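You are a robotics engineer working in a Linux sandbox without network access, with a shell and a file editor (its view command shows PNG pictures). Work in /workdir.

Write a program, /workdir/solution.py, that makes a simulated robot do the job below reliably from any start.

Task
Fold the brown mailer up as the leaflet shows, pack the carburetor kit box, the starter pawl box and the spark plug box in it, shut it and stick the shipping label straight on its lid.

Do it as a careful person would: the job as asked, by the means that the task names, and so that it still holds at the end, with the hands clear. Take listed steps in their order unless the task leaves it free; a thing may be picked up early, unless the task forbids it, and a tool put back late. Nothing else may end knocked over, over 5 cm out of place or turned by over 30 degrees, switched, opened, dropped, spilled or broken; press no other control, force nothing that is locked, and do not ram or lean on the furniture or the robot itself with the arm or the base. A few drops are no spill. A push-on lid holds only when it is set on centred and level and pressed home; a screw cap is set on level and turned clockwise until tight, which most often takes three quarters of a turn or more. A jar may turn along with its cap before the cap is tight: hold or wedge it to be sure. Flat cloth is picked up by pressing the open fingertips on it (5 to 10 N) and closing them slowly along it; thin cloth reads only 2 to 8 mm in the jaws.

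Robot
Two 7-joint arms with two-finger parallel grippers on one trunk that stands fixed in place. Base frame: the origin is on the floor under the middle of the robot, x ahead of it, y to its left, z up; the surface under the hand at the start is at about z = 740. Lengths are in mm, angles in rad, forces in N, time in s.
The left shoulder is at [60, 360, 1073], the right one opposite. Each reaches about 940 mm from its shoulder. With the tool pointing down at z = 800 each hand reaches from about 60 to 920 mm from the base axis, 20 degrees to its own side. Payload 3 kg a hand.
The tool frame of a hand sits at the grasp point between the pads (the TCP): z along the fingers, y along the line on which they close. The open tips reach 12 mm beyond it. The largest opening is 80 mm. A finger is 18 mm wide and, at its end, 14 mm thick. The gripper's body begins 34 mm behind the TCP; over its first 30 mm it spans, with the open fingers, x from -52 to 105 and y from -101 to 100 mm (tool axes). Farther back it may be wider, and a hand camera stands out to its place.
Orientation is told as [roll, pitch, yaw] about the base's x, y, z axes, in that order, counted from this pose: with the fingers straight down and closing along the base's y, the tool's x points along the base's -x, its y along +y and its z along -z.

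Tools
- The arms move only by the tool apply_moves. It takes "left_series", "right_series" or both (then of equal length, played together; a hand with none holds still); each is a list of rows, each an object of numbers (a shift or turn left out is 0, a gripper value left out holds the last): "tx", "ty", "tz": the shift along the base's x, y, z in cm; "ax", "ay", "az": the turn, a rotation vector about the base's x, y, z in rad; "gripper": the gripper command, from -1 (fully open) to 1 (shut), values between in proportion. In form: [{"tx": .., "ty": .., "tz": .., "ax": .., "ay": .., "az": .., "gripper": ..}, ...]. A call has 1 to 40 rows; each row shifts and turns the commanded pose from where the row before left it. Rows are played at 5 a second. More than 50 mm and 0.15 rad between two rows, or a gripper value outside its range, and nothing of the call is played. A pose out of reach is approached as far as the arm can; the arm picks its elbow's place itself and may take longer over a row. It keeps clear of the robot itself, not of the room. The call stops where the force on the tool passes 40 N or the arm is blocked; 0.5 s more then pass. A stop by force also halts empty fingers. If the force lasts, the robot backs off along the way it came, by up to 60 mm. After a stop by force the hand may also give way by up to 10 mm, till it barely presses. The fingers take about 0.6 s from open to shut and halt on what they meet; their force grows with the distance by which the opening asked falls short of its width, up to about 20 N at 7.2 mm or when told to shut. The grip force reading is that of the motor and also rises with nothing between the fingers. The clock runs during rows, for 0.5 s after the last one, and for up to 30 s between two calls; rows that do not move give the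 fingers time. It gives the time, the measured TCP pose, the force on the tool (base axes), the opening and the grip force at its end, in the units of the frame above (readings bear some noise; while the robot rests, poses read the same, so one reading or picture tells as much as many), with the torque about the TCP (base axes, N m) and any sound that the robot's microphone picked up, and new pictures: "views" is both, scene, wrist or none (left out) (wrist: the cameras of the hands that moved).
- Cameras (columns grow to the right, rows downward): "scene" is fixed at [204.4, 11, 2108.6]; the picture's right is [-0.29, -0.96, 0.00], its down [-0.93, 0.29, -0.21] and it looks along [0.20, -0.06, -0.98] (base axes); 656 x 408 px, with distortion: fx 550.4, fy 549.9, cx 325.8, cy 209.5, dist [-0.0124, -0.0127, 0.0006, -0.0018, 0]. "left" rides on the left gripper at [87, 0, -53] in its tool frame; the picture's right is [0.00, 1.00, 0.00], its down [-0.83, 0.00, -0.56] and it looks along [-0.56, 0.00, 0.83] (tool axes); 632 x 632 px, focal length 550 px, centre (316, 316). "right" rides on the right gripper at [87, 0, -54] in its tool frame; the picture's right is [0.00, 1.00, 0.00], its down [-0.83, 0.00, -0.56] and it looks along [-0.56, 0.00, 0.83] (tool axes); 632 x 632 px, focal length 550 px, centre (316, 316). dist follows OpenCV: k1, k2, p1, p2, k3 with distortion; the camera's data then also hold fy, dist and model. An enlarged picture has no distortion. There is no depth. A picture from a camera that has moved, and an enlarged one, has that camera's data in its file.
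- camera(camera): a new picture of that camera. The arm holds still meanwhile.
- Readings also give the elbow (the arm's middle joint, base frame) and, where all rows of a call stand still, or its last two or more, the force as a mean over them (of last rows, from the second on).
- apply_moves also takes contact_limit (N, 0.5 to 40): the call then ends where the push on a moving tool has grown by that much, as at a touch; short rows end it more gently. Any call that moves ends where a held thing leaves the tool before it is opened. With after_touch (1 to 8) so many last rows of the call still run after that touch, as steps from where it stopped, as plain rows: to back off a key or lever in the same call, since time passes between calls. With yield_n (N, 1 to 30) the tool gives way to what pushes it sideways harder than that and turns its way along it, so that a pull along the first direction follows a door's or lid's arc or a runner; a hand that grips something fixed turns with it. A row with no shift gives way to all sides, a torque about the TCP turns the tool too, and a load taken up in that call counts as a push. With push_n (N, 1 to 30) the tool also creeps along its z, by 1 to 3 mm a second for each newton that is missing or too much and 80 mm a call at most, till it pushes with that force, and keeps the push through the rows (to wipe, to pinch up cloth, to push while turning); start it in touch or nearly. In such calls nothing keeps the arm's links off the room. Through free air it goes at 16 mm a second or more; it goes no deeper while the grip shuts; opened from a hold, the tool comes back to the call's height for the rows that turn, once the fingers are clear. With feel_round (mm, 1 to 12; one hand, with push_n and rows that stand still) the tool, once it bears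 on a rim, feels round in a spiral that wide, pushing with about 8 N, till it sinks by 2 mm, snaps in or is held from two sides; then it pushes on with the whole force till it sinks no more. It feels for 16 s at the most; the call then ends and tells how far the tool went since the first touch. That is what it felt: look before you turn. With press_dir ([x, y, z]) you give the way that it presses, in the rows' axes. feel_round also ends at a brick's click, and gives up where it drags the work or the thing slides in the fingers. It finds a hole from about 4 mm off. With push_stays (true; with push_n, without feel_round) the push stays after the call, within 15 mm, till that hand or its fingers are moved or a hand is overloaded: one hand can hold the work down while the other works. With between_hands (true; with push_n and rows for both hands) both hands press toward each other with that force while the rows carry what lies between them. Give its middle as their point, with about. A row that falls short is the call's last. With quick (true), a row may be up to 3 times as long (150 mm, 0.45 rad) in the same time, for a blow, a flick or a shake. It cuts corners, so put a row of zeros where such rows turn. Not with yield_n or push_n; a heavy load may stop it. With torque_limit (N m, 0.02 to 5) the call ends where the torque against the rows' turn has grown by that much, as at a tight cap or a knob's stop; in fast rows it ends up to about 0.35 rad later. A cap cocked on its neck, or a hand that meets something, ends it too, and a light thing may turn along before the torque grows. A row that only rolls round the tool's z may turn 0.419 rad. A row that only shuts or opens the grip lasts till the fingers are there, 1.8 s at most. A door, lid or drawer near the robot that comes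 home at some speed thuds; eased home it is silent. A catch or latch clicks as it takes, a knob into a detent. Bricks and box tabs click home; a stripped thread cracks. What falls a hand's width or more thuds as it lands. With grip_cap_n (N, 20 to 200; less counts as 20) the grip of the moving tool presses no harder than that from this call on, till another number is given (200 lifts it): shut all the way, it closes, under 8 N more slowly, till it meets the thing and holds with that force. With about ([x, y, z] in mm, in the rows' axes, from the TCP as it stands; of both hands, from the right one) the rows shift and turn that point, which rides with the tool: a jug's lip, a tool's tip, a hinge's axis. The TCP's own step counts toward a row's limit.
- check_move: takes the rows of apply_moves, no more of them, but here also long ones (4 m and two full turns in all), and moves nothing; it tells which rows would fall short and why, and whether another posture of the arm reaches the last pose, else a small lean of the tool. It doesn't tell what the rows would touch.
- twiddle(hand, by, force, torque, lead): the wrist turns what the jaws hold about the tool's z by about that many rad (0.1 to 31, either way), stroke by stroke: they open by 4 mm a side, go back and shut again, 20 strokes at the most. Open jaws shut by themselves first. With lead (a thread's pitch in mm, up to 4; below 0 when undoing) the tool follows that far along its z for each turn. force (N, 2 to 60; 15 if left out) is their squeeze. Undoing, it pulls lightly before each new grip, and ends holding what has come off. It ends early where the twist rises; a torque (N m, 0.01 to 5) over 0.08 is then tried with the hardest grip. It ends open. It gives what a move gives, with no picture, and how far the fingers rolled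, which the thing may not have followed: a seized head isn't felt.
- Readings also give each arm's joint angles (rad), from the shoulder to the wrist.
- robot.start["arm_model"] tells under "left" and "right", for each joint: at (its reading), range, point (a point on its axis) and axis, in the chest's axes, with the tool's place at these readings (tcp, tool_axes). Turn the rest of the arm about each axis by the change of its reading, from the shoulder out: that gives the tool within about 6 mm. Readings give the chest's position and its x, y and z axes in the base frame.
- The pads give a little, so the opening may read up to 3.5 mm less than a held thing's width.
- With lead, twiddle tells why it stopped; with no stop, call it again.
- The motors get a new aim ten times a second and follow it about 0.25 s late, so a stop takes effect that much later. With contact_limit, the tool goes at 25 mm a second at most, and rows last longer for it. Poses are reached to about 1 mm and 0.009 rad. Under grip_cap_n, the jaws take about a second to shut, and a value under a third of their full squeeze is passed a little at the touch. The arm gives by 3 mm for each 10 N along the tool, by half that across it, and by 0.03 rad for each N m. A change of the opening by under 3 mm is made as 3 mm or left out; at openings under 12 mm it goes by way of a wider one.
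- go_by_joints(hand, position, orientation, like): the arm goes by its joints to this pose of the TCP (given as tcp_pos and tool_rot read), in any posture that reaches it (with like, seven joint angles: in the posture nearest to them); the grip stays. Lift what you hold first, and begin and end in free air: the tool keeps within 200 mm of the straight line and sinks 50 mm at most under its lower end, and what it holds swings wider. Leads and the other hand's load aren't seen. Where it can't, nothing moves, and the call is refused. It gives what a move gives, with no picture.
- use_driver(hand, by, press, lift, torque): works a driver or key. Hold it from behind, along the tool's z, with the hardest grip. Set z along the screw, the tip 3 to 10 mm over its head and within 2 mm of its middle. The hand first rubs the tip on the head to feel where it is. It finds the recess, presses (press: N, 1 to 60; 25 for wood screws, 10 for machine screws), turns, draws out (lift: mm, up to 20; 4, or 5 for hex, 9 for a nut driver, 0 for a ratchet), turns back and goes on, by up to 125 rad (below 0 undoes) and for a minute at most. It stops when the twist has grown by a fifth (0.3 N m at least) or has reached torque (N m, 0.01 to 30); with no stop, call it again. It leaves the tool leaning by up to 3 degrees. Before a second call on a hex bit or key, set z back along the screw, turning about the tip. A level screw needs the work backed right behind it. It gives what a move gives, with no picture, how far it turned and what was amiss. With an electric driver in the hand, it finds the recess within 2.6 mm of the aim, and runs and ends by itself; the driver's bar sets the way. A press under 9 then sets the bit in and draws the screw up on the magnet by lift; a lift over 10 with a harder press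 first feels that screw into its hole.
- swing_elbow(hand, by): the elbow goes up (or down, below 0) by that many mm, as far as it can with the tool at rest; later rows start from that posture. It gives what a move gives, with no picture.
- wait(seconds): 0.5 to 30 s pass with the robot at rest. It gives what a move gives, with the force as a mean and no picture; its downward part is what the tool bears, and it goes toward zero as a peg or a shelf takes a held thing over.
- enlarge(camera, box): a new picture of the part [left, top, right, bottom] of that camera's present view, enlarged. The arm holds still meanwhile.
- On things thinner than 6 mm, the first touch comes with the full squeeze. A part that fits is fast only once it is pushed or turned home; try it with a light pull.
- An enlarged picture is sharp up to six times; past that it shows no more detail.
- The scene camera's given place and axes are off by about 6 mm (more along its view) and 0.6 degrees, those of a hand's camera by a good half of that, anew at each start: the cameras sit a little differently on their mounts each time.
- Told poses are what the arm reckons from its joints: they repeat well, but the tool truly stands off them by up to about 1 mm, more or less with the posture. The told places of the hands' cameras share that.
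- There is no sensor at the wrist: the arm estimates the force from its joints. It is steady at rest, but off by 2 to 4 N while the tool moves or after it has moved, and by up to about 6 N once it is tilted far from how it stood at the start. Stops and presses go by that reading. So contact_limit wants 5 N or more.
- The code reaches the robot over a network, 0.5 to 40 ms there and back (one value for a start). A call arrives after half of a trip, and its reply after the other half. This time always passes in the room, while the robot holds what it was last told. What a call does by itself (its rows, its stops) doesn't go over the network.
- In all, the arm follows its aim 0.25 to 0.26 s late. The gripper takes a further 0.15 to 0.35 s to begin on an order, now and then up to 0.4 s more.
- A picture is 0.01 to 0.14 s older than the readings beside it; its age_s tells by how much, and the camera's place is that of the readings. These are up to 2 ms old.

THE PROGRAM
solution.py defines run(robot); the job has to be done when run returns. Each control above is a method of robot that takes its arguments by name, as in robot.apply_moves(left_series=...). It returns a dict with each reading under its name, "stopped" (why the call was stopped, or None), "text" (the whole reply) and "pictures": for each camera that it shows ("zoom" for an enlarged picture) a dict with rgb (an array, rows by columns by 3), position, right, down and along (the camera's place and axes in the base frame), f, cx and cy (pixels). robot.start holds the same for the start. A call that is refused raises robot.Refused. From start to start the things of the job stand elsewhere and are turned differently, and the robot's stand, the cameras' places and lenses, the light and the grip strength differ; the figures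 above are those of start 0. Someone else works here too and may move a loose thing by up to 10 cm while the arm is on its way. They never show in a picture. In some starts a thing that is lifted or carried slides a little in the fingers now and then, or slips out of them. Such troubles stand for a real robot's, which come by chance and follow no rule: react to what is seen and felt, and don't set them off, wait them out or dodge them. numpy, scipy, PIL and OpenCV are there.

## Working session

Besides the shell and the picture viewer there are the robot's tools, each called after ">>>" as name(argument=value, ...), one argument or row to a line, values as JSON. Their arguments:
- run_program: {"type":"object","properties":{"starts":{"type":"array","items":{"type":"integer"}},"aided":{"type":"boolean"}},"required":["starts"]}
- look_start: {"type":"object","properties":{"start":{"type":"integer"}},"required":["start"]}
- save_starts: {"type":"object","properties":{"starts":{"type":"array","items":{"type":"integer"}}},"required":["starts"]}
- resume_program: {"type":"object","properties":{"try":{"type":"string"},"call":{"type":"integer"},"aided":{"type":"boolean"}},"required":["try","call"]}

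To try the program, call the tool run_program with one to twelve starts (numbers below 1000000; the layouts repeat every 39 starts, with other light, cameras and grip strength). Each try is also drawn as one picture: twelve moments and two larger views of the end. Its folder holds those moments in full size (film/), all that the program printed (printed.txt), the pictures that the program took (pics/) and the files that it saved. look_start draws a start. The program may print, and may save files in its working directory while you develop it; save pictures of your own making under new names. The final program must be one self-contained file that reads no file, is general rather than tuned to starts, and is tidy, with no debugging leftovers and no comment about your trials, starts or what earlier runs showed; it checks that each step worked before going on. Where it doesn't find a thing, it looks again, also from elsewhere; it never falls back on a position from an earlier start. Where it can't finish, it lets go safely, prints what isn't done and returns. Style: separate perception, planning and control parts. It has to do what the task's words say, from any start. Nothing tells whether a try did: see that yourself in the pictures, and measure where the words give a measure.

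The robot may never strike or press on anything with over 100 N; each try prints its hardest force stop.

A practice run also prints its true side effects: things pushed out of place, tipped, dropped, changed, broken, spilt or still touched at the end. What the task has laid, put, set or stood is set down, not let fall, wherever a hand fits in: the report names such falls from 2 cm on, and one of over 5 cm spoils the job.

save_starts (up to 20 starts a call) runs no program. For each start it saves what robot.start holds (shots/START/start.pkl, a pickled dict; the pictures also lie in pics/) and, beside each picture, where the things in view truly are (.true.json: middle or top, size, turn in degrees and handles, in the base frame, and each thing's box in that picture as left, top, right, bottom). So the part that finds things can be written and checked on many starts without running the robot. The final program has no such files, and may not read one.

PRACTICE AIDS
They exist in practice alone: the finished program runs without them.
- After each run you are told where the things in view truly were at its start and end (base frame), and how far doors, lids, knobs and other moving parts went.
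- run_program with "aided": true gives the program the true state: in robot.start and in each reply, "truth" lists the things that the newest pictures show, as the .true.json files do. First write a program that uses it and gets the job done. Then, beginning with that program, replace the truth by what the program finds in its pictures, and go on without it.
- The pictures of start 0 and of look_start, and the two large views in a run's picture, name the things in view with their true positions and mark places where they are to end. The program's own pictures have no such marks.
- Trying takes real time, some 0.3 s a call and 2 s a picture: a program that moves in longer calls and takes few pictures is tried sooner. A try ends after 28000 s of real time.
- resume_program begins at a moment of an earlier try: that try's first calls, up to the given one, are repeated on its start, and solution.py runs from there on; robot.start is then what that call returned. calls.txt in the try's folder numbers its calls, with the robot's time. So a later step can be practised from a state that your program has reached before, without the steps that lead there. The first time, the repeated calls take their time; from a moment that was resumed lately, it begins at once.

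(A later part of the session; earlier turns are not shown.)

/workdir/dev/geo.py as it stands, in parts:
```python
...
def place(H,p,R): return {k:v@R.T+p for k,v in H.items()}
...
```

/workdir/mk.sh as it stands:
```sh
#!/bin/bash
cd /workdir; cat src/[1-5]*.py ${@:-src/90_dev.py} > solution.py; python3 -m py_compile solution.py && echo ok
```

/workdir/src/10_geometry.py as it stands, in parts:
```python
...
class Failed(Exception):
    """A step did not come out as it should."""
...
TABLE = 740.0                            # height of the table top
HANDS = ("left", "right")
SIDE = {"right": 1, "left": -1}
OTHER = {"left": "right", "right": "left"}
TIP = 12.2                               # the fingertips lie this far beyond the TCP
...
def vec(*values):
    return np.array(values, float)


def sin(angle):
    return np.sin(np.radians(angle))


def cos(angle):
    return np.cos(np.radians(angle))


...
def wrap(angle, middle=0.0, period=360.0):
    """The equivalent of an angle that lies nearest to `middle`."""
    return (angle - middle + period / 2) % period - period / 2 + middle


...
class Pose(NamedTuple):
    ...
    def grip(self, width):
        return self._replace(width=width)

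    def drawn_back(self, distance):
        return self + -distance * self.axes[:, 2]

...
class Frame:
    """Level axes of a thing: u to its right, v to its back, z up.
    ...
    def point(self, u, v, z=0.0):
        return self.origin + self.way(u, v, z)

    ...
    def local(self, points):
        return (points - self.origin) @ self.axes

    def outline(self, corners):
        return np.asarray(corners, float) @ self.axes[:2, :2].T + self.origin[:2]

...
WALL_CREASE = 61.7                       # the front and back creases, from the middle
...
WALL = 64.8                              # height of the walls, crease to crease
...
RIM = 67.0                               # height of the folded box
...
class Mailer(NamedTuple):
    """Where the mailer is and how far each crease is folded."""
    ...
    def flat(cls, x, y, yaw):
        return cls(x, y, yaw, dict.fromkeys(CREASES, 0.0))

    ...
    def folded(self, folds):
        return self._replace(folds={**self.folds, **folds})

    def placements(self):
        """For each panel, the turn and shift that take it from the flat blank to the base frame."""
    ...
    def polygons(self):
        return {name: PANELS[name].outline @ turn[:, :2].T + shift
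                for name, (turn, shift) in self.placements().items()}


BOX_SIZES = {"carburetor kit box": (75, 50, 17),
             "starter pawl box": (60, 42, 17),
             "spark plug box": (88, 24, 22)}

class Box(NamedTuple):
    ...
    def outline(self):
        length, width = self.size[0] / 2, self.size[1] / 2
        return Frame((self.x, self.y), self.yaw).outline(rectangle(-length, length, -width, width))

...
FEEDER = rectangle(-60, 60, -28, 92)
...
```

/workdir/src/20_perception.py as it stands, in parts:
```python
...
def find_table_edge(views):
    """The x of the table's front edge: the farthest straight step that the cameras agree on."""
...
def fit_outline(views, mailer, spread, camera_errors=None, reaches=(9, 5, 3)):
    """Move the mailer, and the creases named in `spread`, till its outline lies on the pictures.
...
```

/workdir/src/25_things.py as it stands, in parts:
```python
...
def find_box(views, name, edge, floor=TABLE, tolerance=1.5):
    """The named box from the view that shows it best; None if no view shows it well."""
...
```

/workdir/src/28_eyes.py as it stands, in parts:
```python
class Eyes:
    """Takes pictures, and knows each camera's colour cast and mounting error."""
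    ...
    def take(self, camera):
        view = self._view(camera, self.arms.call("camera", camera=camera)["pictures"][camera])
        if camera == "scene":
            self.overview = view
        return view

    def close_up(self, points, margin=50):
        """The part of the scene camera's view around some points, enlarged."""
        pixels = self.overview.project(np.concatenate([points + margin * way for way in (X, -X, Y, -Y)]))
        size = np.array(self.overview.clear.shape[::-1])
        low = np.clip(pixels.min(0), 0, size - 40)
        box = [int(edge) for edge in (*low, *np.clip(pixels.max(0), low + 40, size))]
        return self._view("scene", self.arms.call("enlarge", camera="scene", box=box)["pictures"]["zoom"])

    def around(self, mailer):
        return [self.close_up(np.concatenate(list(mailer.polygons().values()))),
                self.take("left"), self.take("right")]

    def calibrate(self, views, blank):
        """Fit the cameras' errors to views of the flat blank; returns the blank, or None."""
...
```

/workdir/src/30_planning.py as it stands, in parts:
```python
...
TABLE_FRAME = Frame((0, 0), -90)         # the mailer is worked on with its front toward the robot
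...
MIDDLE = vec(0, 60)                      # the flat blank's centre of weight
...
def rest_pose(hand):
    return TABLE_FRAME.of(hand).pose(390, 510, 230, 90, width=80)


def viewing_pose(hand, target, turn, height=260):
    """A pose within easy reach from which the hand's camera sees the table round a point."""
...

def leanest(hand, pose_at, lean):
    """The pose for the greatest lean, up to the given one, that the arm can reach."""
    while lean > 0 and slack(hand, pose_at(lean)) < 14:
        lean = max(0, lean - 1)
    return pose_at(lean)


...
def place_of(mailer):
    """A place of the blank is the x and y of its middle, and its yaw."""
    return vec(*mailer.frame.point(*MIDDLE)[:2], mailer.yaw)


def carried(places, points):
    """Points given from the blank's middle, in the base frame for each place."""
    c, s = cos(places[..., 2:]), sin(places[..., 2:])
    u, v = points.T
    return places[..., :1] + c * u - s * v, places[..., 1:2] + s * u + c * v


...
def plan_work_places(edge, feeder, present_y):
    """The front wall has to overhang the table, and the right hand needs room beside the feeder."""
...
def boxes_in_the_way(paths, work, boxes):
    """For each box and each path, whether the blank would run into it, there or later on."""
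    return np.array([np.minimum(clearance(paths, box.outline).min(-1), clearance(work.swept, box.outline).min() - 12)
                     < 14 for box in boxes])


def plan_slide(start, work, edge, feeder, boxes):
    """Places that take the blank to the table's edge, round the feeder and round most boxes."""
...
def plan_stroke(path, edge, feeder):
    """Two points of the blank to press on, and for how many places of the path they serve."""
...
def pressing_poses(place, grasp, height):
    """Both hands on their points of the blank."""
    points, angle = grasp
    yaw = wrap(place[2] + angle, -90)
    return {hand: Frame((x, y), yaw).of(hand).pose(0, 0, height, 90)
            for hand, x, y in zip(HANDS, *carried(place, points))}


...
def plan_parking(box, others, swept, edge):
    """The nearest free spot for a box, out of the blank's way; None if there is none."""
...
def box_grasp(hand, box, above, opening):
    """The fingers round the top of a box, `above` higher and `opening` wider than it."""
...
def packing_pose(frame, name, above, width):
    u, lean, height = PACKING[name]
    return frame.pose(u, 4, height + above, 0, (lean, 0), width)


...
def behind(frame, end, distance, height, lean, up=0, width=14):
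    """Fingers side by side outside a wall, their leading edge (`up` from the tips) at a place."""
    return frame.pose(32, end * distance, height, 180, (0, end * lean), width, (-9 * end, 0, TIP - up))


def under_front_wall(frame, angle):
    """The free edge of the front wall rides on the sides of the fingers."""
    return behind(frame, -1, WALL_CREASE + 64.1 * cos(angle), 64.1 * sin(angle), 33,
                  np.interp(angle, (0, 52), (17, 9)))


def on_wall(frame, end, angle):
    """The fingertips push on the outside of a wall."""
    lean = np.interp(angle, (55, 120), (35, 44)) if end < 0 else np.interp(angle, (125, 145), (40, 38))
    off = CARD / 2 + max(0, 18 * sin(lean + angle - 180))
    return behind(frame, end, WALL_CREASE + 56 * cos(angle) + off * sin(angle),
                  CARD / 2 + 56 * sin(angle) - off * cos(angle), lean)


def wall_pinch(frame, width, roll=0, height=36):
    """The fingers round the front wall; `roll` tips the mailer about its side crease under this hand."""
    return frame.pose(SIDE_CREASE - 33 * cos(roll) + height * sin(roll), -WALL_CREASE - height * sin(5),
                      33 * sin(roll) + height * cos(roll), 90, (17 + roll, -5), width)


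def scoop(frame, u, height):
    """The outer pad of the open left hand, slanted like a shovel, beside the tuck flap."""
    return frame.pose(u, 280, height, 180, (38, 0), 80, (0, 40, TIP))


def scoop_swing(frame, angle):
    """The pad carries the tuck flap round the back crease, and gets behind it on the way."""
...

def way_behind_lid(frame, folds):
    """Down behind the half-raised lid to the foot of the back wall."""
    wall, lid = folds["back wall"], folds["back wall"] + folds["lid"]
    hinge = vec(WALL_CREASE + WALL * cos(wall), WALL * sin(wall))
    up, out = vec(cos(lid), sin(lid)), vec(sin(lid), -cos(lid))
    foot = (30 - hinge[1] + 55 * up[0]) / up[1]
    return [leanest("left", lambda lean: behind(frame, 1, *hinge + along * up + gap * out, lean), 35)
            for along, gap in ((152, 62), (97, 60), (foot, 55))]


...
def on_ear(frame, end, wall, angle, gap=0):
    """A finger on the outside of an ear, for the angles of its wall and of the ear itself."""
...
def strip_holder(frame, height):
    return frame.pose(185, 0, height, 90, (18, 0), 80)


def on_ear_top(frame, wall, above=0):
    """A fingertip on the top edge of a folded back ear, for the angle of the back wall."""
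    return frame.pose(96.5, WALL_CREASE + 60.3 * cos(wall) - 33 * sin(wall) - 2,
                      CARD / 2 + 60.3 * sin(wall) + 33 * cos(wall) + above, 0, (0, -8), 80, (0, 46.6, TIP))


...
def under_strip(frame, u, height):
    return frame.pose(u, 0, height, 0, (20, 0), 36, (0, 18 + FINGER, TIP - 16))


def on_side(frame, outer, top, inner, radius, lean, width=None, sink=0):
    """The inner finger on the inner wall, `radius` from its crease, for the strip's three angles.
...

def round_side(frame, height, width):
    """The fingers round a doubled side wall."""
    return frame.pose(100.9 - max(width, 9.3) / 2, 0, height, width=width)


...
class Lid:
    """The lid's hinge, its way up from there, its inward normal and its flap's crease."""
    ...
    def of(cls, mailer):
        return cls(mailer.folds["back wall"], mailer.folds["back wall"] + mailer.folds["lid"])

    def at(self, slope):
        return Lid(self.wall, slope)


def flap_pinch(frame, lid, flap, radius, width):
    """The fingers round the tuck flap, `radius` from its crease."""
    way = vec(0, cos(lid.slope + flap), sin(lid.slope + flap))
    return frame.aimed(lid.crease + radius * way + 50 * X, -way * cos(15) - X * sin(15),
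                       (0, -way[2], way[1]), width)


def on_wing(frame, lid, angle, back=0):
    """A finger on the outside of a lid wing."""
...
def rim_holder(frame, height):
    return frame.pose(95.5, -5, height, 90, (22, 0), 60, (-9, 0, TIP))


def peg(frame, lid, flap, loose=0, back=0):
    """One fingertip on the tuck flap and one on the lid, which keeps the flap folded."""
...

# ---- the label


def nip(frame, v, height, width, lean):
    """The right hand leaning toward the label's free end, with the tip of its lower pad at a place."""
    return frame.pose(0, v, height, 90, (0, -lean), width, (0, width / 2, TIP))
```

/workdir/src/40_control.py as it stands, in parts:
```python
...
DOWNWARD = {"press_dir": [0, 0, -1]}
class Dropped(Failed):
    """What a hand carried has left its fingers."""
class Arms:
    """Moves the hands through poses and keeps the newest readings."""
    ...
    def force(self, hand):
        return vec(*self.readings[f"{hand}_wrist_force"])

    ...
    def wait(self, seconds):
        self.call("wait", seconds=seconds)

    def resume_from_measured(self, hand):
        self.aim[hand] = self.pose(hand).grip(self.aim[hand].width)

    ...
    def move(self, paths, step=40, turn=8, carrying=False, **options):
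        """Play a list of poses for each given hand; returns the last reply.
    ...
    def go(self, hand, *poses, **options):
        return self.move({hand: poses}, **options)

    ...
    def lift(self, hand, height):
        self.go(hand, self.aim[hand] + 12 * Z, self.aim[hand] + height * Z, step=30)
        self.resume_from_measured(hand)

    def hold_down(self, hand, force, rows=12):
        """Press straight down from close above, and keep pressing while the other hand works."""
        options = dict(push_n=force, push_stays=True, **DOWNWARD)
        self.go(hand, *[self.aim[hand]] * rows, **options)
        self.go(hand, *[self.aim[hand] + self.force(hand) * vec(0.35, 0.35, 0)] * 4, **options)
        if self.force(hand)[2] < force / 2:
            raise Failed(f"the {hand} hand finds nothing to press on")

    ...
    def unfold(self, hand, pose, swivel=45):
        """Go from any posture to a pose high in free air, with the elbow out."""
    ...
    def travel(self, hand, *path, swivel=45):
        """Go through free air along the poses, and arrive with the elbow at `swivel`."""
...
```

```bash
cd /workdir; cat > src/50_job.py <<'E'


# ======================================================================================
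# The job
# ======================================================================================

ENDS = {-1: "front", 1: "back"}
ATTEMPTS = 3


class Workplace:
    """What is known of the things on the table, and the motions that several steps share."""

    def __init__(self, robot):
        self.arms = Arms(robot)
        self.eyes = Eyes(self.arms)
        self.mailer = self.edge = self.label = self.places = None
        self.boxes, self.packed = {}, {}

    def frame(self, hand):
        return self.mailer.frame.of(hand)

    def fold(self, crease):
        return self.mailer.folds[crease]

    @property
    def feeder(self):
        return self.label.outline(FEEDER)

    def look(self, worked=None):
        """Find the mailer anew; `worked` gives the expected angles of creases that have moved."""
        expected = self.mailer.folded(worked or {})
        mailer = track_mailer(self.eyes.around(expected), expected, worked or {})
        if mailer is None:
            raise Failed("the mailer is not where it was expected")
        self.mailer = mailer

    def check(self, crease, least):
        if self.fold(crease) < least:
            raise Failed(f"the {crease} stays at {self.fold(crease):.0f} degrees")

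    def view_from(self, hand, target, turn, height=260):
        self.arms.travel(hand, viewing_pose(hand, target, turn, height))
        return [self.eyes.take(hand), self.eyes.take("scene")]

    def search(self, finder, views, hand):
        """What `finder` finds in the views, or else in new ones from all over this hand's side."""
        found = finder(views)
        for x, y in itertools.product((480, 700), (430, 230)):
            if found is None:
                views = views + self.view_from(hand, (x, -SIDE[hand] * y), 90, 300)
                found = finder(views)
        if found is None:
            raise Failed("it is nowhere to be seen")
        return found

    def stand_by(self, *hands):
        for hand in hands:
            self.arms.travel(hand, standby_pose(hand, self.mailer, self.arms.aim[hand].width))

    def press(self, hand, pose, force):
        """Hold the card down; `pose` has the fingertips at the table's height."""
        self.arms.travel(hand, pose + 125 * Z)
        self.arms.go(hand, *[pose + height * Z for height in (90, 60, 40, 29, 22)])
        self.arms.hold_down(hand, force)

    def pinch(self, hand):
        """Take the front wall; returns the frame in which the hand holds it."""
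        frame = self.frame(hand)
        self.arms.travel(hand, wall_pinch(frame, 40, height=120), swivel=40)
        self.arms.go(hand, wall_pinch(frame, 40, height=70), wall_pinch(frame, 36), step=15)
        self.arms.go(hand, *[wall_pinch(frame, width) for width in (18, 18, 8, 8, 8, 0, 0, 0, 0)])
        if not 1.5 < self.arms.width(hand) < 4.5:
            raise Failed("the fingers missed the front wall")
        return frame

    def unpinch(self, hand, frame):
        self.arms.go(hand, *[wall_pinch(frame, 30)] * 4, wall_pinch(frame, 30, height=130), step=25)

    def shift(self, hand, frame, x):
        """Slide the pinched mailer along the table; returns the frame in which the hand now holds it."""
        goal = self.mailer._replace(x=x, y=self.places.y, yaw=-90)
        if np.hypot(goal.x - self.mailer.x, goal.y - self.mailer.y) < 12 and abs(wrap(self.mailer.yaw + 90)) < 4:
            return frame
        self.arms.go(hand, wall_pinch(goal.frame.of(hand), 0), step=8, turn=2)
        self.mailer = goal
        return goal.frame.of(hand)

    def back_off(self):
        """Let go, and get both hands clear of the work."""
        for hand in HANDS:
            try:
                self.arms.resume_from_measured(hand)
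                self.arms.grip(hand, min(self.arms.width(hand) + 24, 80))
                if self.arms.aim[hand].p[2] < TABLE + 250:
                    self.arms.go(hand, self.arms.aim[hand].drawn_back(70), step=15)
                self.arms.lift(hand, max(TABLE + 190 - self.arms.aim[hand].p[2], 15))
            except Failed as failure:
                print(f"The {hand} hand is held up: {failure}")
        for hand in sorted(HANDS, key=lambda hand: self.arms.aim[hand].p[1] * SIDE[hand]):
            self.arms.travel(hand, standby_pose(hand, self.mailer, 80) if self.mailer else rest_pose(hand))


class Job(Workplace):
    """The steps of the job. Each checks its result, and can be begun again after `back_off`."""

    def steps(self):
        step = functools.partial
        return [("find the things", self.survey),
                ("slide the blank to the table's edge", self.place_blank),
                ("fold the front wall up", self.fold_front_wall),
                ("raise the lid", self.raise_lid),
                ("fold the back wall up", self.fold_back_wall),
                *[(f"fold the {hand} {ENDS[end]} ear in", step(self.fold_ear, hand, end))
                  for hand in ("right", "left") for end in (1, -1)],
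                *[(f"roll the {hand} side in", step(self.roll_side, hand)) for hand in HANDS],
                *[(f"pack the {name}", step(self.pack, name)) for name in BOX_SIZES],
                *[(f"fold the {hand} lid wing in", step(self.fold_wing, hand)) for hand in HANDS],
                ("fold the tuck flap", self.fold_flap),
                ("shut the lid", self.shut_lid),
                ("stick the label on the lid", self.stick_label)]

    # ---- finding the things, and sliding the blank

    def survey(self):
        for hand in HANDS:
            self.arms.unfold(hand, rest_pose(hand))
        views = [self.eyes.take(camera) for camera in ("scene", *HANDS)]
        blank = self.search(find_blank, views, "left")
        views.append(self.eyes.close_up(blank.corners))
        for hand in HANDS:
            for turn in (0, 180):
                views += self.view_from(hand, place_of(blank)[:2], turn)
            self.arms.travel(hand, rest_pose(hand))
        self.mailer = self.eyes.calibrate(views, blank)
        if self.mailer is None:
            raise Failed("the pictures of the blank do not agree")
        self.edge = find_table_edge(views)
        self.label = self.search(find_label, views, "right")
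        for name in BOX_SIZES:
            self.boxes[name] = self.search(lambda views: find_box(views, name, self.edge), views, "left")

    def place_blank(self):
        self.places = plan_work_places(self.edge, self.feeder, self.mailer.y)
        for _ in range(8):
            path = plan_slide(place_of(self.mailer), self.places, self.edge, self.feeder, self.boxes.values())
            hindering = np.flatnonzero(boxes_in_the_way(path, self.places, self.boxes.values()))
            if len(hindering):
                self.park_box(list(self.boxes)[hindering[0]], np.r_[path, self.places.swept])
            elif np.all(abs(path[-1] - path[0]) < (6, 15, 3)):
                return
            else:
                self.stroke(path)
        raise Failed("the blank does not follow the hands")

    def stroke(self, path):
        """Slide the blank under both hands, along as much of the path as they can follow."""
        count, grasp = plan_stroke(path, self.edge, self.feeder)
        if count < 2:
            raise Failed("the hands find no place on the blank")
        for hand, pose in pressing_poses(path[0], grasp, 150).items():
            self.arms.travel(hand, pose)
        self.look()
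        if np.linalg.norm(wrap(place_of(self.mailer) - path[0])) > 8:
            return
        self.arms.move({hand: [pose + height * Z for height in (110, 70, 40, 24, 16)]
                        for hand, pose in pressing_poses(path[0], grasp, 0).items()})
        self.arms.move({hand: [self.arms.aim[hand]] * 8 for hand in HANDS}, push_n=8, **DOWNWARD)
        poses = {hand: [pressing_poses(place, grasp, 0)[hand] for place in path[:count]] for hand in HANDS}
        self.arms.move({hand: [pose + (self.arms.aim[hand].p - poses[hand][0].p) for pose in poses[hand][1:]]
                        for hand in HANDS}, step=16, push_n=8, **DOWNWARD)
        self.arms.move({hand: [self.arms.aim[hand] + height * Z for height in (12, 160)] for hand in HANDS})
        for hand in HANDS:
            self.arms.resume_from_measured(hand)
        self.mailer = blank_at(path[count - 1])
        self.look()

    # ---- the small boxes

    def find_box_again(self, name):
        """The box as seen from close above it, and the hand that stands there."""
        box = self.boxes[name]
        for _ in range(4):
            hand = "left" if box.y > self.mailer.y - 100 else "right"
            self.arms.travel(hand, box_grasp(hand, box, 125, 16))
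            views = [self.eyes.take(hand), self.eyes.take("scene")]
            seen = self.search(lambda views: find_box(views, name, self.edge), views, hand)
            self.boxes[name] = seen
            if np.linalg.norm(box_grasp(hand, seen, 125, 16).p - self.arms.aim[hand].p) < 25:
                return seen, hand
            box = seen
        raise Failed(f"the {name} does not keep still")

    def pick_box(self, name):
        """Lift a box; returns the hand that holds it."""
        for opening in (16, 10, 16, 10):
            box, hand = self.find_box_again(name)
            self.arms.go(hand, box_grasp(hand, box, 80, opening), box_grasp(hand, box, 28, opening), step=25)
            if not self.arms.go(hand, box_grasp(hand, box, 0, opening), step=5, contact_limit=8)["stopped"]:
                self.arms.grip(hand, box.size[1] - 8)
                if abs(self.arms.width(hand) - box.size[1]) < 5:
                    self.arms.go(hand, box_grasp(hand, box, 105, -8), step=22, carrying=True)
                    return hand
                self.arms.grip(hand, box.size[1] + opening)
            self.arms.lift(hand, 100)
        raise Failed(f"the fingers do not get hold of the {name}")

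    def carry(self, hand, box, *path):
        self.arms.travel(hand, *path)
        if self.arms.width(hand) < box.size[1] - 5.5:
            raise Dropped("the box has slipped out of the fingers")

    def park_box(self, name, swept):
        others = [box for other, box in self.boxes.items() if other != name]
        spot = plan_parking(self.boxes[name], others, swept, self.edge)
        if spot is None:
            raise Failed(f"there is no room for the {name}")
        for hand in HANDS:
            self.arms.travel(hand, rest_pose(hand))
        hand = self.pick_box(name)
        spot = self.boxes[name]._replace(x=spot.x, y=spot.y)
        self.carry(hand, spot, box_grasp(hand, spot, 60, -8))
        self.arms.go(hand, *[box_grasp(hand, spot, above, -8) for above in (35, 18, 9, 4, 2)], carrying=True)
        self.boxes[name] = spot
        self.arms.go(hand, *[box_grasp(hand, spot, 2, 16)] * 4, box_grasp(hand, spot, 125, 16), step=30)

    def pack(self, name):
        hand = self.pick_box(name)
        box, frame = self.boxes[name], self.mailer.frame
        shut, opened = box.size[1] - 8, box.size[1] + 12
        self.carry(hand, box, packing_pose(frame, name, 95, shut))
        self.arms.go(hand, *[packing_pose(frame, name, above, shut) for above in (70, 45, 25, 13, 6, 2, 0)],
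                     carrying=True)
        self.arms.go(hand, *[packing_pose(frame, name, 0, opened)] * 4, packing_pose(frame, name, 125, opened),
                     step=25)
        self.look()

    # ---- the front and back walls

    def fold_front_wall(self):
        frame = self.frame("right")
        outside = behind(frame, -1, WALL_CREASE + WALL + 12, 0, 33)
        self.arms.travel("right", outside + 110 * Z)
        self.press("left", self.frame("left").pose(-30, 33, 0, 180, (14, 24)), 18)
        self.arms.go("right", *[outside + height * Z for height in (75, 45, 28, 20)])
        if self.arms.go("right", outside + -18 * Z, step=5, contact_limit=7)["stopped"]:
            raise Failed("the blank does not overhang the table")
        self.arms.go("right", *[under_front_wall(frame, angle) for angle in (0, 8, 18, 30, 42, 52)],
                     *[on_wall(frame, -1, angle) for angle in range(70, 151, 10)], step=8)
        self.arms.wait(6)
        self.arms.go("right", *[on_wall(frame, -1, angle) for angle in (125, 100, 70)], step=15)
        self.arms.lift("right", 90)
        self.arms.lift("left", 130)
        self.arms.travel("left", scoop(self.frame("left"), 125, 150))
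        self.look({"front wall": 84})
        self.check("front wall", 72)

    def raise_lid(self):
        """Tip the blank to get a finger under the tuck flap, and swing that up."""
        self.arms.travel("left", scoop(self.frame("left"), 125, 150))
        held = self.shift("right", self.pinch("right"), self.places.back)
        self.look()
        frame = self.frame("left")
        self.arms.move({"right": [wall_pinch(held, 0, roll) for roll in (4, 8, 11, 14, 14, 14)],
                        "left": [scoop(frame, *place) for place in
                                 ((120, 130), (115, 110), (108, 90), (100, 70), (92, 14), (62, 12))]}, step=10, turn=4)
        self.arms.move({"right": [wall_pinch(held, 0, roll) for roll in (10, 5, 0, 0)],
                        "left": [scoop(frame, 62, 14), *[scoop_swing(frame, angle) for angle in (12, 16, 21)]]},
                       step=7, turn=2.5)
        self.unpinch("right", held)
        self.press("right", held.pose(-20, -30, 0, 0, (0, -10)), 18)
        self.arms.go("left", *[scoop_swing(frame, angle) for angle in range(25, 106, 5)], step=10)
        self.arms.wait(4)
        self.arms.go("left", *[behind_flap(frame, angle) for angle in (100, 88, 75, 65, 55, 44)], step=15)
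        self.look({"back wall": 50, "lid": 10, "tuck flap": 0})
        self.check("back wall", 35)

    def fold_back_wall(self):
        frame = self.frame("left")
        if self.arms.force("right")[2] < 9:
            self.press("right", self.frame("right").pose(-20, -30, 0, 0, (0, -10)), 18)
        way = way_behind_lid(frame, self.mailer.folds)
        self.arms.go("left", *way, step=15)
        self.arms.go("left", *[on_wall(frame, 1, angle) for angle in (80, 90, 100, 110, 120, 130, 140, 145, 150)],
                     step=5)
        self.arms.wait(10)
        self.arms.go("left", *[on_wall(frame, 1, angle) for angle in (130, 110, 90, 70)],
                     behind(frame, 1, 162, 45, 30), leanest("left", lambda lean: behind(frame, 1, 222, 160, lean), 20),
                     step=12)
        self.arms.go("left", self.arms.aim["left"] + frame.way(230, -20, 20))
        self.arms.lift("right", 140)
        self.stand_by("right", "left")
        self.look({"back wall": 75, "lid": -22, "tuck flap": 0})
        self.check("back wall", 60)
        if self.places.rest - self.mailer.x > 12:
            self.unpinch("right", self.shift("right", self.pinch("right"), self.places.rest))
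            self.stand_by("right")
            self.look()

    # ---- the ears and the sides

    def fold_ear(self, hand, end):
        other, ear = OTHER[hand], f"{hand} {ENDS[end]} ear"
        frame, wall, first = self.frame(hand), self.fold(f"{ENDS[end]} wall"), self.fold(ear) - 8
        start = on_ear(frame, end, wall, first, 7)
        self.arms.travel(hand, start.drawn_back(130), swivel=55 if end > 0 else 30)
        if end > 0:
            self.press(other, strip_holder(self.frame(other), 0), 12)
        else:
            held = self.pinch(other)
            self.arms.go(other, wall_pinch(held, 0) + -3.5 * Z)
        self.arms.go(hand, *[start.drawn_back(distance) for distance in (95, 60, 36, 20, 9, 0)])
        self.arms.go(hand, *[on_ear(frame, end, wall, angle) for angle in range(0, 151, 15) if angle > first], step=8)
        self.arms.wait(6)
        self.arms.go(hand, *[on_ear(frame, end, wall, angle) for angle in (130, 110, 90, 70)],
                     on_ear(frame, end, wall, 70, 6), step=12)
        self.arms.go(hand, self.arms.aim[hand].drawn_back(120), step=30)
        if end > 0:
            self.arms.lift(other, 130)
        else:
            self.unpinch(other, held)
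        self.stand_by(hand)
        self.look({ear: 88})
        self.check(ear, 72)

    def raise_side(self, hand, held):
        """The other hand tips the mailer, so that a finger gets under the side strip."""
        frame, other = self.frame(hand), OTHER[hand]
        self.arms.move({other: [wall_pinch(held, 0, roll) for roll in (4, 8, 12, 12, 12, 12)],
                        hand: [under_strip(frame, *place) for place in
                               ((250, 110), (250, 100), (250, 90), (250, 80), (242, 65), (224, 65))]}, step=10, turn=4)
        self.arms.move({other: [wall_pinch(held, 0, roll) for roll in (8, 4, 0)],
                        hand: [under_strip(frame, u, 65) for u in (223, 220, 216)]}, turn=2)
        self.arms.go(hand, *[on_side(frame, *key) for key in SIDE_RAISING], step=8)

    def square_back_wall(self, hand):
        """Press on a back ear's top edge, and so draw the back wall upright and keep it there."""
        frame, wall = self.frame(hand), self.fold("back wall")
        self.arms.travel(hand, on_ear_top(frame, wall, 70) + frame.way(0, -25), on_ear_top(frame, wall, 35))
        self.arms.go(hand, on_ear_top(frame, wall, 8), step=9)
        options = dict(push_n=14, push_stays=True, **DOWNWARD)
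        self.arms.go(hand, *[self.arms.aim[hand]] * 7, **options)
        offset = self.arms.aim[hand].p - on_ear_top(frame, wall).p
        self.arms.go(hand, *[on_ear_top(frame, angle) + offset for angle in (*np.linspace(wall, 92, 8)[1:], 92)],
                     **options)

    def roll_side(self, hand):
        other, strip = OTHER[hand], [f"{hand} {part}" for part in ("outer wall", "wall top", "inner wall")]
        first = self.fold(f"{other} inner wall") < 45
        self.arms.travel(hand, under_strip(self.frame(hand), 255, 135))
        held = self.pinch(other)
        self.look()
        self.raise_side(hand, held)
        frame = self.frame(hand)
        if first:
            self.arms.go(hand, *[on_side(frame, *key) for key in SIDE_CREASING], step=10)
            self.unpinch(other, held)
            self.square_back_wall(other)
            self.look({"back wall": 90, strip[0]: 36, strip[1]: 3, strip[2]: 3})
            frame = self.frame(hand)
            self.arms.go(hand, on_side(frame, *SIDE_RAISING[-1]), step=8)
        for step, keys in SIDE_ROLLING:
            self.arms.go(hand, *[on_side(frame, *key) for key in keys], step=step, turn=5)
        self.arms.go(hand, *[round_side(frame, 28.5, width) for width in (19, 15, 12, 12, 0, 0, 0, 0, 0)],
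                     step=7, turn=5)
        doubled = self.arms.width(hand)
        self.arms.go(hand, *[round_side(frame, height, 7) for height in (25, 22, 20, 19, 19, 19, 17.5, 17.5)])
        self.arms.go(hand, *[round_side(frame, 17.5, 12)] * 5)
        self.arms.go(hand, *[self.arms.aim[hand].grip(30)] * 4, frame.pose(96, 0, 130, width=30), step=25)
        if first:
            self.arms.lift(other, 80)
        else:
            self.unpinch(other, held)
        self.stand_by(*HANDS)
        self.look({"back wall": 86, **dict.fromkeys(strip, 90)})
        if not 7 < doubled < 11.5 or self.fold(strip[1]) + self.fold(strip[2]) < 168:
            raise Failed("the inner wall has not locked")

    # ---- the lid

    def pinch_flap(self, hand):
        frame, lid, flap = self.frame(hand), Lid.of(self.mailer), self.fold("tuck flap")
        self.arms.travel(hand, flap_pinch(frame, lid, flap, 100, 50) + frame.way(90, -30),
                         flap_pinch(frame, lid, flap, 85, 50), swivel=40)
        self.arms.go(hand, flap_pinch(frame, lid, flap, 30, 50), step=15)
        self.arms.go(hand, *[flap_pinch(frame, lid, flap, 30, width) for width in (20, 20, 0, 0, 0, 0, 0)])
        if not 1.5 < self.arms.width(hand) < 4.5:
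            raise Failed("the fingers missed the tuck flap")

    def release_flap(self, hand):
        opened = self.arms.aim[hand].grip(40)
        self.arms.go(hand, *[opened] * 4, opened.drawn_back(60), step=20)
        self.arms.go(hand, opened.drawn_back(70) + self.frame(hand).way(130, -20))

    def fold_wing(self, hand):
        wing, frame, lid = f"{hand} lid wing", self.frame(hand), Lid.of(self.mailer)
        first = self.fold(wing) - 18
        self.stand_by(hand)
        self.pinch_flap(OTHER[hand])
        self.arms.travel(hand, on_wing(frame, lid, first, 90) + frame.way(40, -20), on_wing(frame, lid, first, 60),
                         swivel=62)
        self.arms.go(hand, on_wing(frame, lid, first), step=15)
        self.arms.go(hand, *[on_wing(frame, lid, angle) for angle in range(0, 151, 15) if angle > first], step=9)
        self.arms.wait(5)
        self.arms.go(hand, *[on_wing(frame, lid, angle) for angle in (130, 110, 90, 75)],
                     on_wing(frame, lid, 75, 70), step=14)
        self.arms.go(hand, self.arms.aim[hand] + frame.way(110, -60))
        self.stand_by(hand)
        self.release_flap(OTHER[hand])
        self.stand_by(OTHER[hand])
        self.look({wing: 90, "lid": self.fold("lid")})
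        self.check(wing, 80)

    def hold_rim(self):
        frame = self.frame("right")
        self.arms.travel("right", rim_holder(frame, 120) + frame.way(20, -10), swivel=40)
        self.arms.go("right", rim_holder(frame, 80), step=9)
        self.arms.hold_down("right", 18, 8)

    def fold_flap(self):
        frame, lid, first = self.frame("left"), Lid.of(self.mailer), self.fold("tuck flap")
        self.hold_rim()
        self.pinch_flap("left")
        self.arms.go("left", *[flap_pinch(frame, lid.at(np.interp(flap - first, (0, 50), (lid.slope, 47))), flap, 30, 0)
                               for flap in range(10, 111, 10) if flap > first])
        self.arms.wait(4)
        self.arms.go("left", *[flap_pinch(frame, lid.at(slope), flap, 30, 0)
                               for slope, flap in ((49, 100), (52, 85), (56, 68))])
        opened = self.arms.aim["left"].grip(36)
        self.arms.go("left", *[opened] * 4, opened.drawn_back(55), step=20)
        self.look({"lid": 56 - lid.wall, "tuck flap": 65})
        self.check("tuck flap", 45)

    def shut_lid(self):
        frame, lid, flap = self.frame("left"), Lid.of(self.mailer), self.fold("tuck flap")
        if self.arms.force("right")[2] < 9:
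            self.hold_rim()
        self.arms.travel("left", peg(frame, lid.at(110), flap, 25, 60), peg(frame, lid, flap, 25, 45),
                         peg(frame, lid, flap, 25, 20), swivel=40)
        self.arms.go("left", *[peg(frame, lid.at(lid.slope + turned), angle, loose) for turned, angle, loose in
                               ((0, flap, 25), (4, 85, 16), (10, 100, 8), (18, 112, 2))], step=8)
        self.arms.go("left", *[peg(frame, lid.at(slope), 112) for slope in (100, 110, 120, 130, 140, 150, 155, 160)],
                     step=9)
        pegged = self.arms.aim["left"]
        _, v, z = frame.local(pegged.p + pegged.axes @ vec(0, pegged.width / 2, TIP))
        self.arms.go("left", on_lid(frame, v - 3, z - 3, 24), on_lid(frame, -28, 80, 10), on_lid(frame, -32, 72), step=4)
        self.arms.go("left", on_lid(frame, -32, 65), step=2)
        self.arms.go("left", on_lid(frame, -32, 140), step=20)
        self.arms.lift("right", 80)
        self.stand_by(*HANDS)
        self.look({"back wall": 90, "lid": 90, "tuck flap": 90})
        if Lid.of(self.mailer).slope < 176:
            raise Failed("the lid stays open")

    # ---- the label

    def pick_label(self):
        lean = 45
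        for _ in range(3):
            self.arms.travel("right", viewing_pose("right", self.label.origin[:2], 90, 230))
            views = [self.eyes.take("right"), self.eyes.take("scene")]
            self.label = self.search(find_label, views, "right")
            frame = self.label
            v, z = -50 + 14 * sin(lean), -14 * cos(lean) - 3
            width = (4 - z) / sin(lean)
            self.arms.travel("right", nip(frame, -70, 90, width, lean))
            self.arms.go("right", nip(frame, v - 22, z + 30, width, lean), nip(frame, v - 22, z, width, lean), step=20)
            self.arms.go("right", nip(frame, v, z, width, lean), step=6)
            self.arms.go("right", nip(frame, v, z + 9, width, lean), nip(frame, v, z + 14, width / 2, lean),
                         *[nip(frame, v + 2, z + 18, 0, lean)] * 4, step=5)
            self.arms.go("right", *[nip(frame, *place, 0, lean) for place in ((-30, 30), (-15, 70), (-5, 140))], step=12)
            return

    def stick_label(self):
        self.pick_label()
        frame = Frame(self.mailer.frame.point(20, 2), self.mailer.yaw, height=TABLE + RIM + 1)
        self.arms.travel("right", nip(frame, -4, 140, 0, 45))
        self.look()
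        self.arms.go("right", *[nip(frame, v, z, 0, 45) for v, z in ((-4, 75), (-14, 50), (-32, 14))], step=8)
        self.arms.go("right", *[nip(frame, -32, 14, 16, 45)] * 4, nip(frame, -64, 16, 16, 45),
                     nip(frame, -94, 40, 16, 45), step=7)
        self.arms.lift("right", 90)
        self.stand_by("right")
        self.look()


def carry_out(job, steps):
    """Do the steps in turn, each up to three times; returns those that are not done."""
    for index, (name, step) in enumerate(steps):
        for _ in range(ATTEMPTS):
            try:
                step()
                break
            except Failed as failure:
                print(f"Trying to {name}: {failure}")
                job.back_off()
        else:
            return steps[index:]
    return []


def run(robot):
    job = Job(robot)
    undone = carry_out(job, job.steps())
    print("Not done: " + "; ".join(name for name, _ in undone) if undone else "The job is done.")
E
python3 - <<'E'
import re
def sub(f,a,b):
    s=open(f).read();assert a in s,(f,a);open(f,'w').write(s.replace(a,b,1))
sub('src/10_geometry.py','''                for name, (turn, shift) in self.placements().items()}
''','''                for name, (turn, shift) in self.placements().items()}

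    @property
    def corners(self):
        return np.concatenate(list(self.polygons().values()))
''')
sub('src/28_eyes.py','''        return [self.close_up(np.concatenate(list(mailer.polygons().values()))),
                self.take("left"), self.take("right")]''','''        return [self.close_up(mailer.corners), self.take("left"), self.take("right")]''')
sub('src/30_planning.py','''def leanest(''','''def standby_pose(hand, mailer, width):
    """Beside the mailer and above the feeder, with the camera on the mailer."""
    outward = 250 - SIDE[hand] * mailer.y
    x = max(mailer.x, 60 + np.sqrt(max(430 ** 2 - (340 - outward) ** 2, 0)))
    return TABLE_FRAME.of(hand).pose(outward, x, 175, 90, (6, 0), width)


def leanest(''')
sub('src/30_planning.py','''def carried(''','''def blank_at(place):
    return Mailer.flat(*Frame(place, place[2]).point(*-MIDDLE)[:2], wrap(place[2], -90))


def carried(''')
sub('src/30_planning.py','''def way_behind_lid(''','''def behind_flap(frame, angle):
    return leanest("left", lambda lean: behind(frame, 1, WALL_CREASE + 212 * cos(angle), 212 * sin(angle), lean), 35)


def way_behind_lid(''')
sub('src/30_planning.py','''def round_side(''','''# arguments of on_side; the rolling comes in parts, each with its length of row
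SIDE_RAISING = ((35, 8, 7, 46, 20, 36), (45, 13, 12, 46, 20, 36))
SIDE_CREASING = ((60, 15, 15, 44, 18, 36), (80, 20, 15, 42, 12, 36), (60, 13, 12, 44, 18, 36),
                 (40, 9, 9, 46, 20, 36), (32, 6, 6, 46, 20, 36))
SIDE_ROLLING = (
    (7, ((60, 20, 15, 44, 20, 42), (75, 30, 15, 42, 22, 49), (85, 44, 14, 40, 24, 49), (88, 57, 15, 40, 24, 49),
         (89.5, 68, 27, 40, 24))),
    (7, [(89.5, 72, 25, radius, 24) for radius in (33, 26, 19, 13, 9, 9, 9)]),
    (3, [(89.5, 86, 25, 9, 21, None, 1.5)] + [(89.5, 100, 28, 9, 18, None, 3)] * 11),
    (5, ((89.5, 100, 45, 16, 12, None, 2), (89.5, 98, 56, 28, 5, None, 1), (89.5, 94, 65, 41, 0))))


def round_side(''')
sub('src/30_planning.py','''# ---- the label
''','''def on_lid(frame, v, height, lean=0):
    """The back fingertip on the lid."""
    return frame.pose(15, v, height, 90, (0, -lean), 56, (0, -28, TIP))


# ---- the label
''')
E
cat > src/22_track.py <<'E'


def track_mailer(views, expected, worked):
    spread = {name: 12 if name in worked else 3 for name, angle in expected.folds.items() if name in worked or abs(angle) > 5}
    mailer, found = fit_outline(views, expected, spread)
    return mailer if found > 0.4 else None
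E
./mk.sh
```

```text
ok
```

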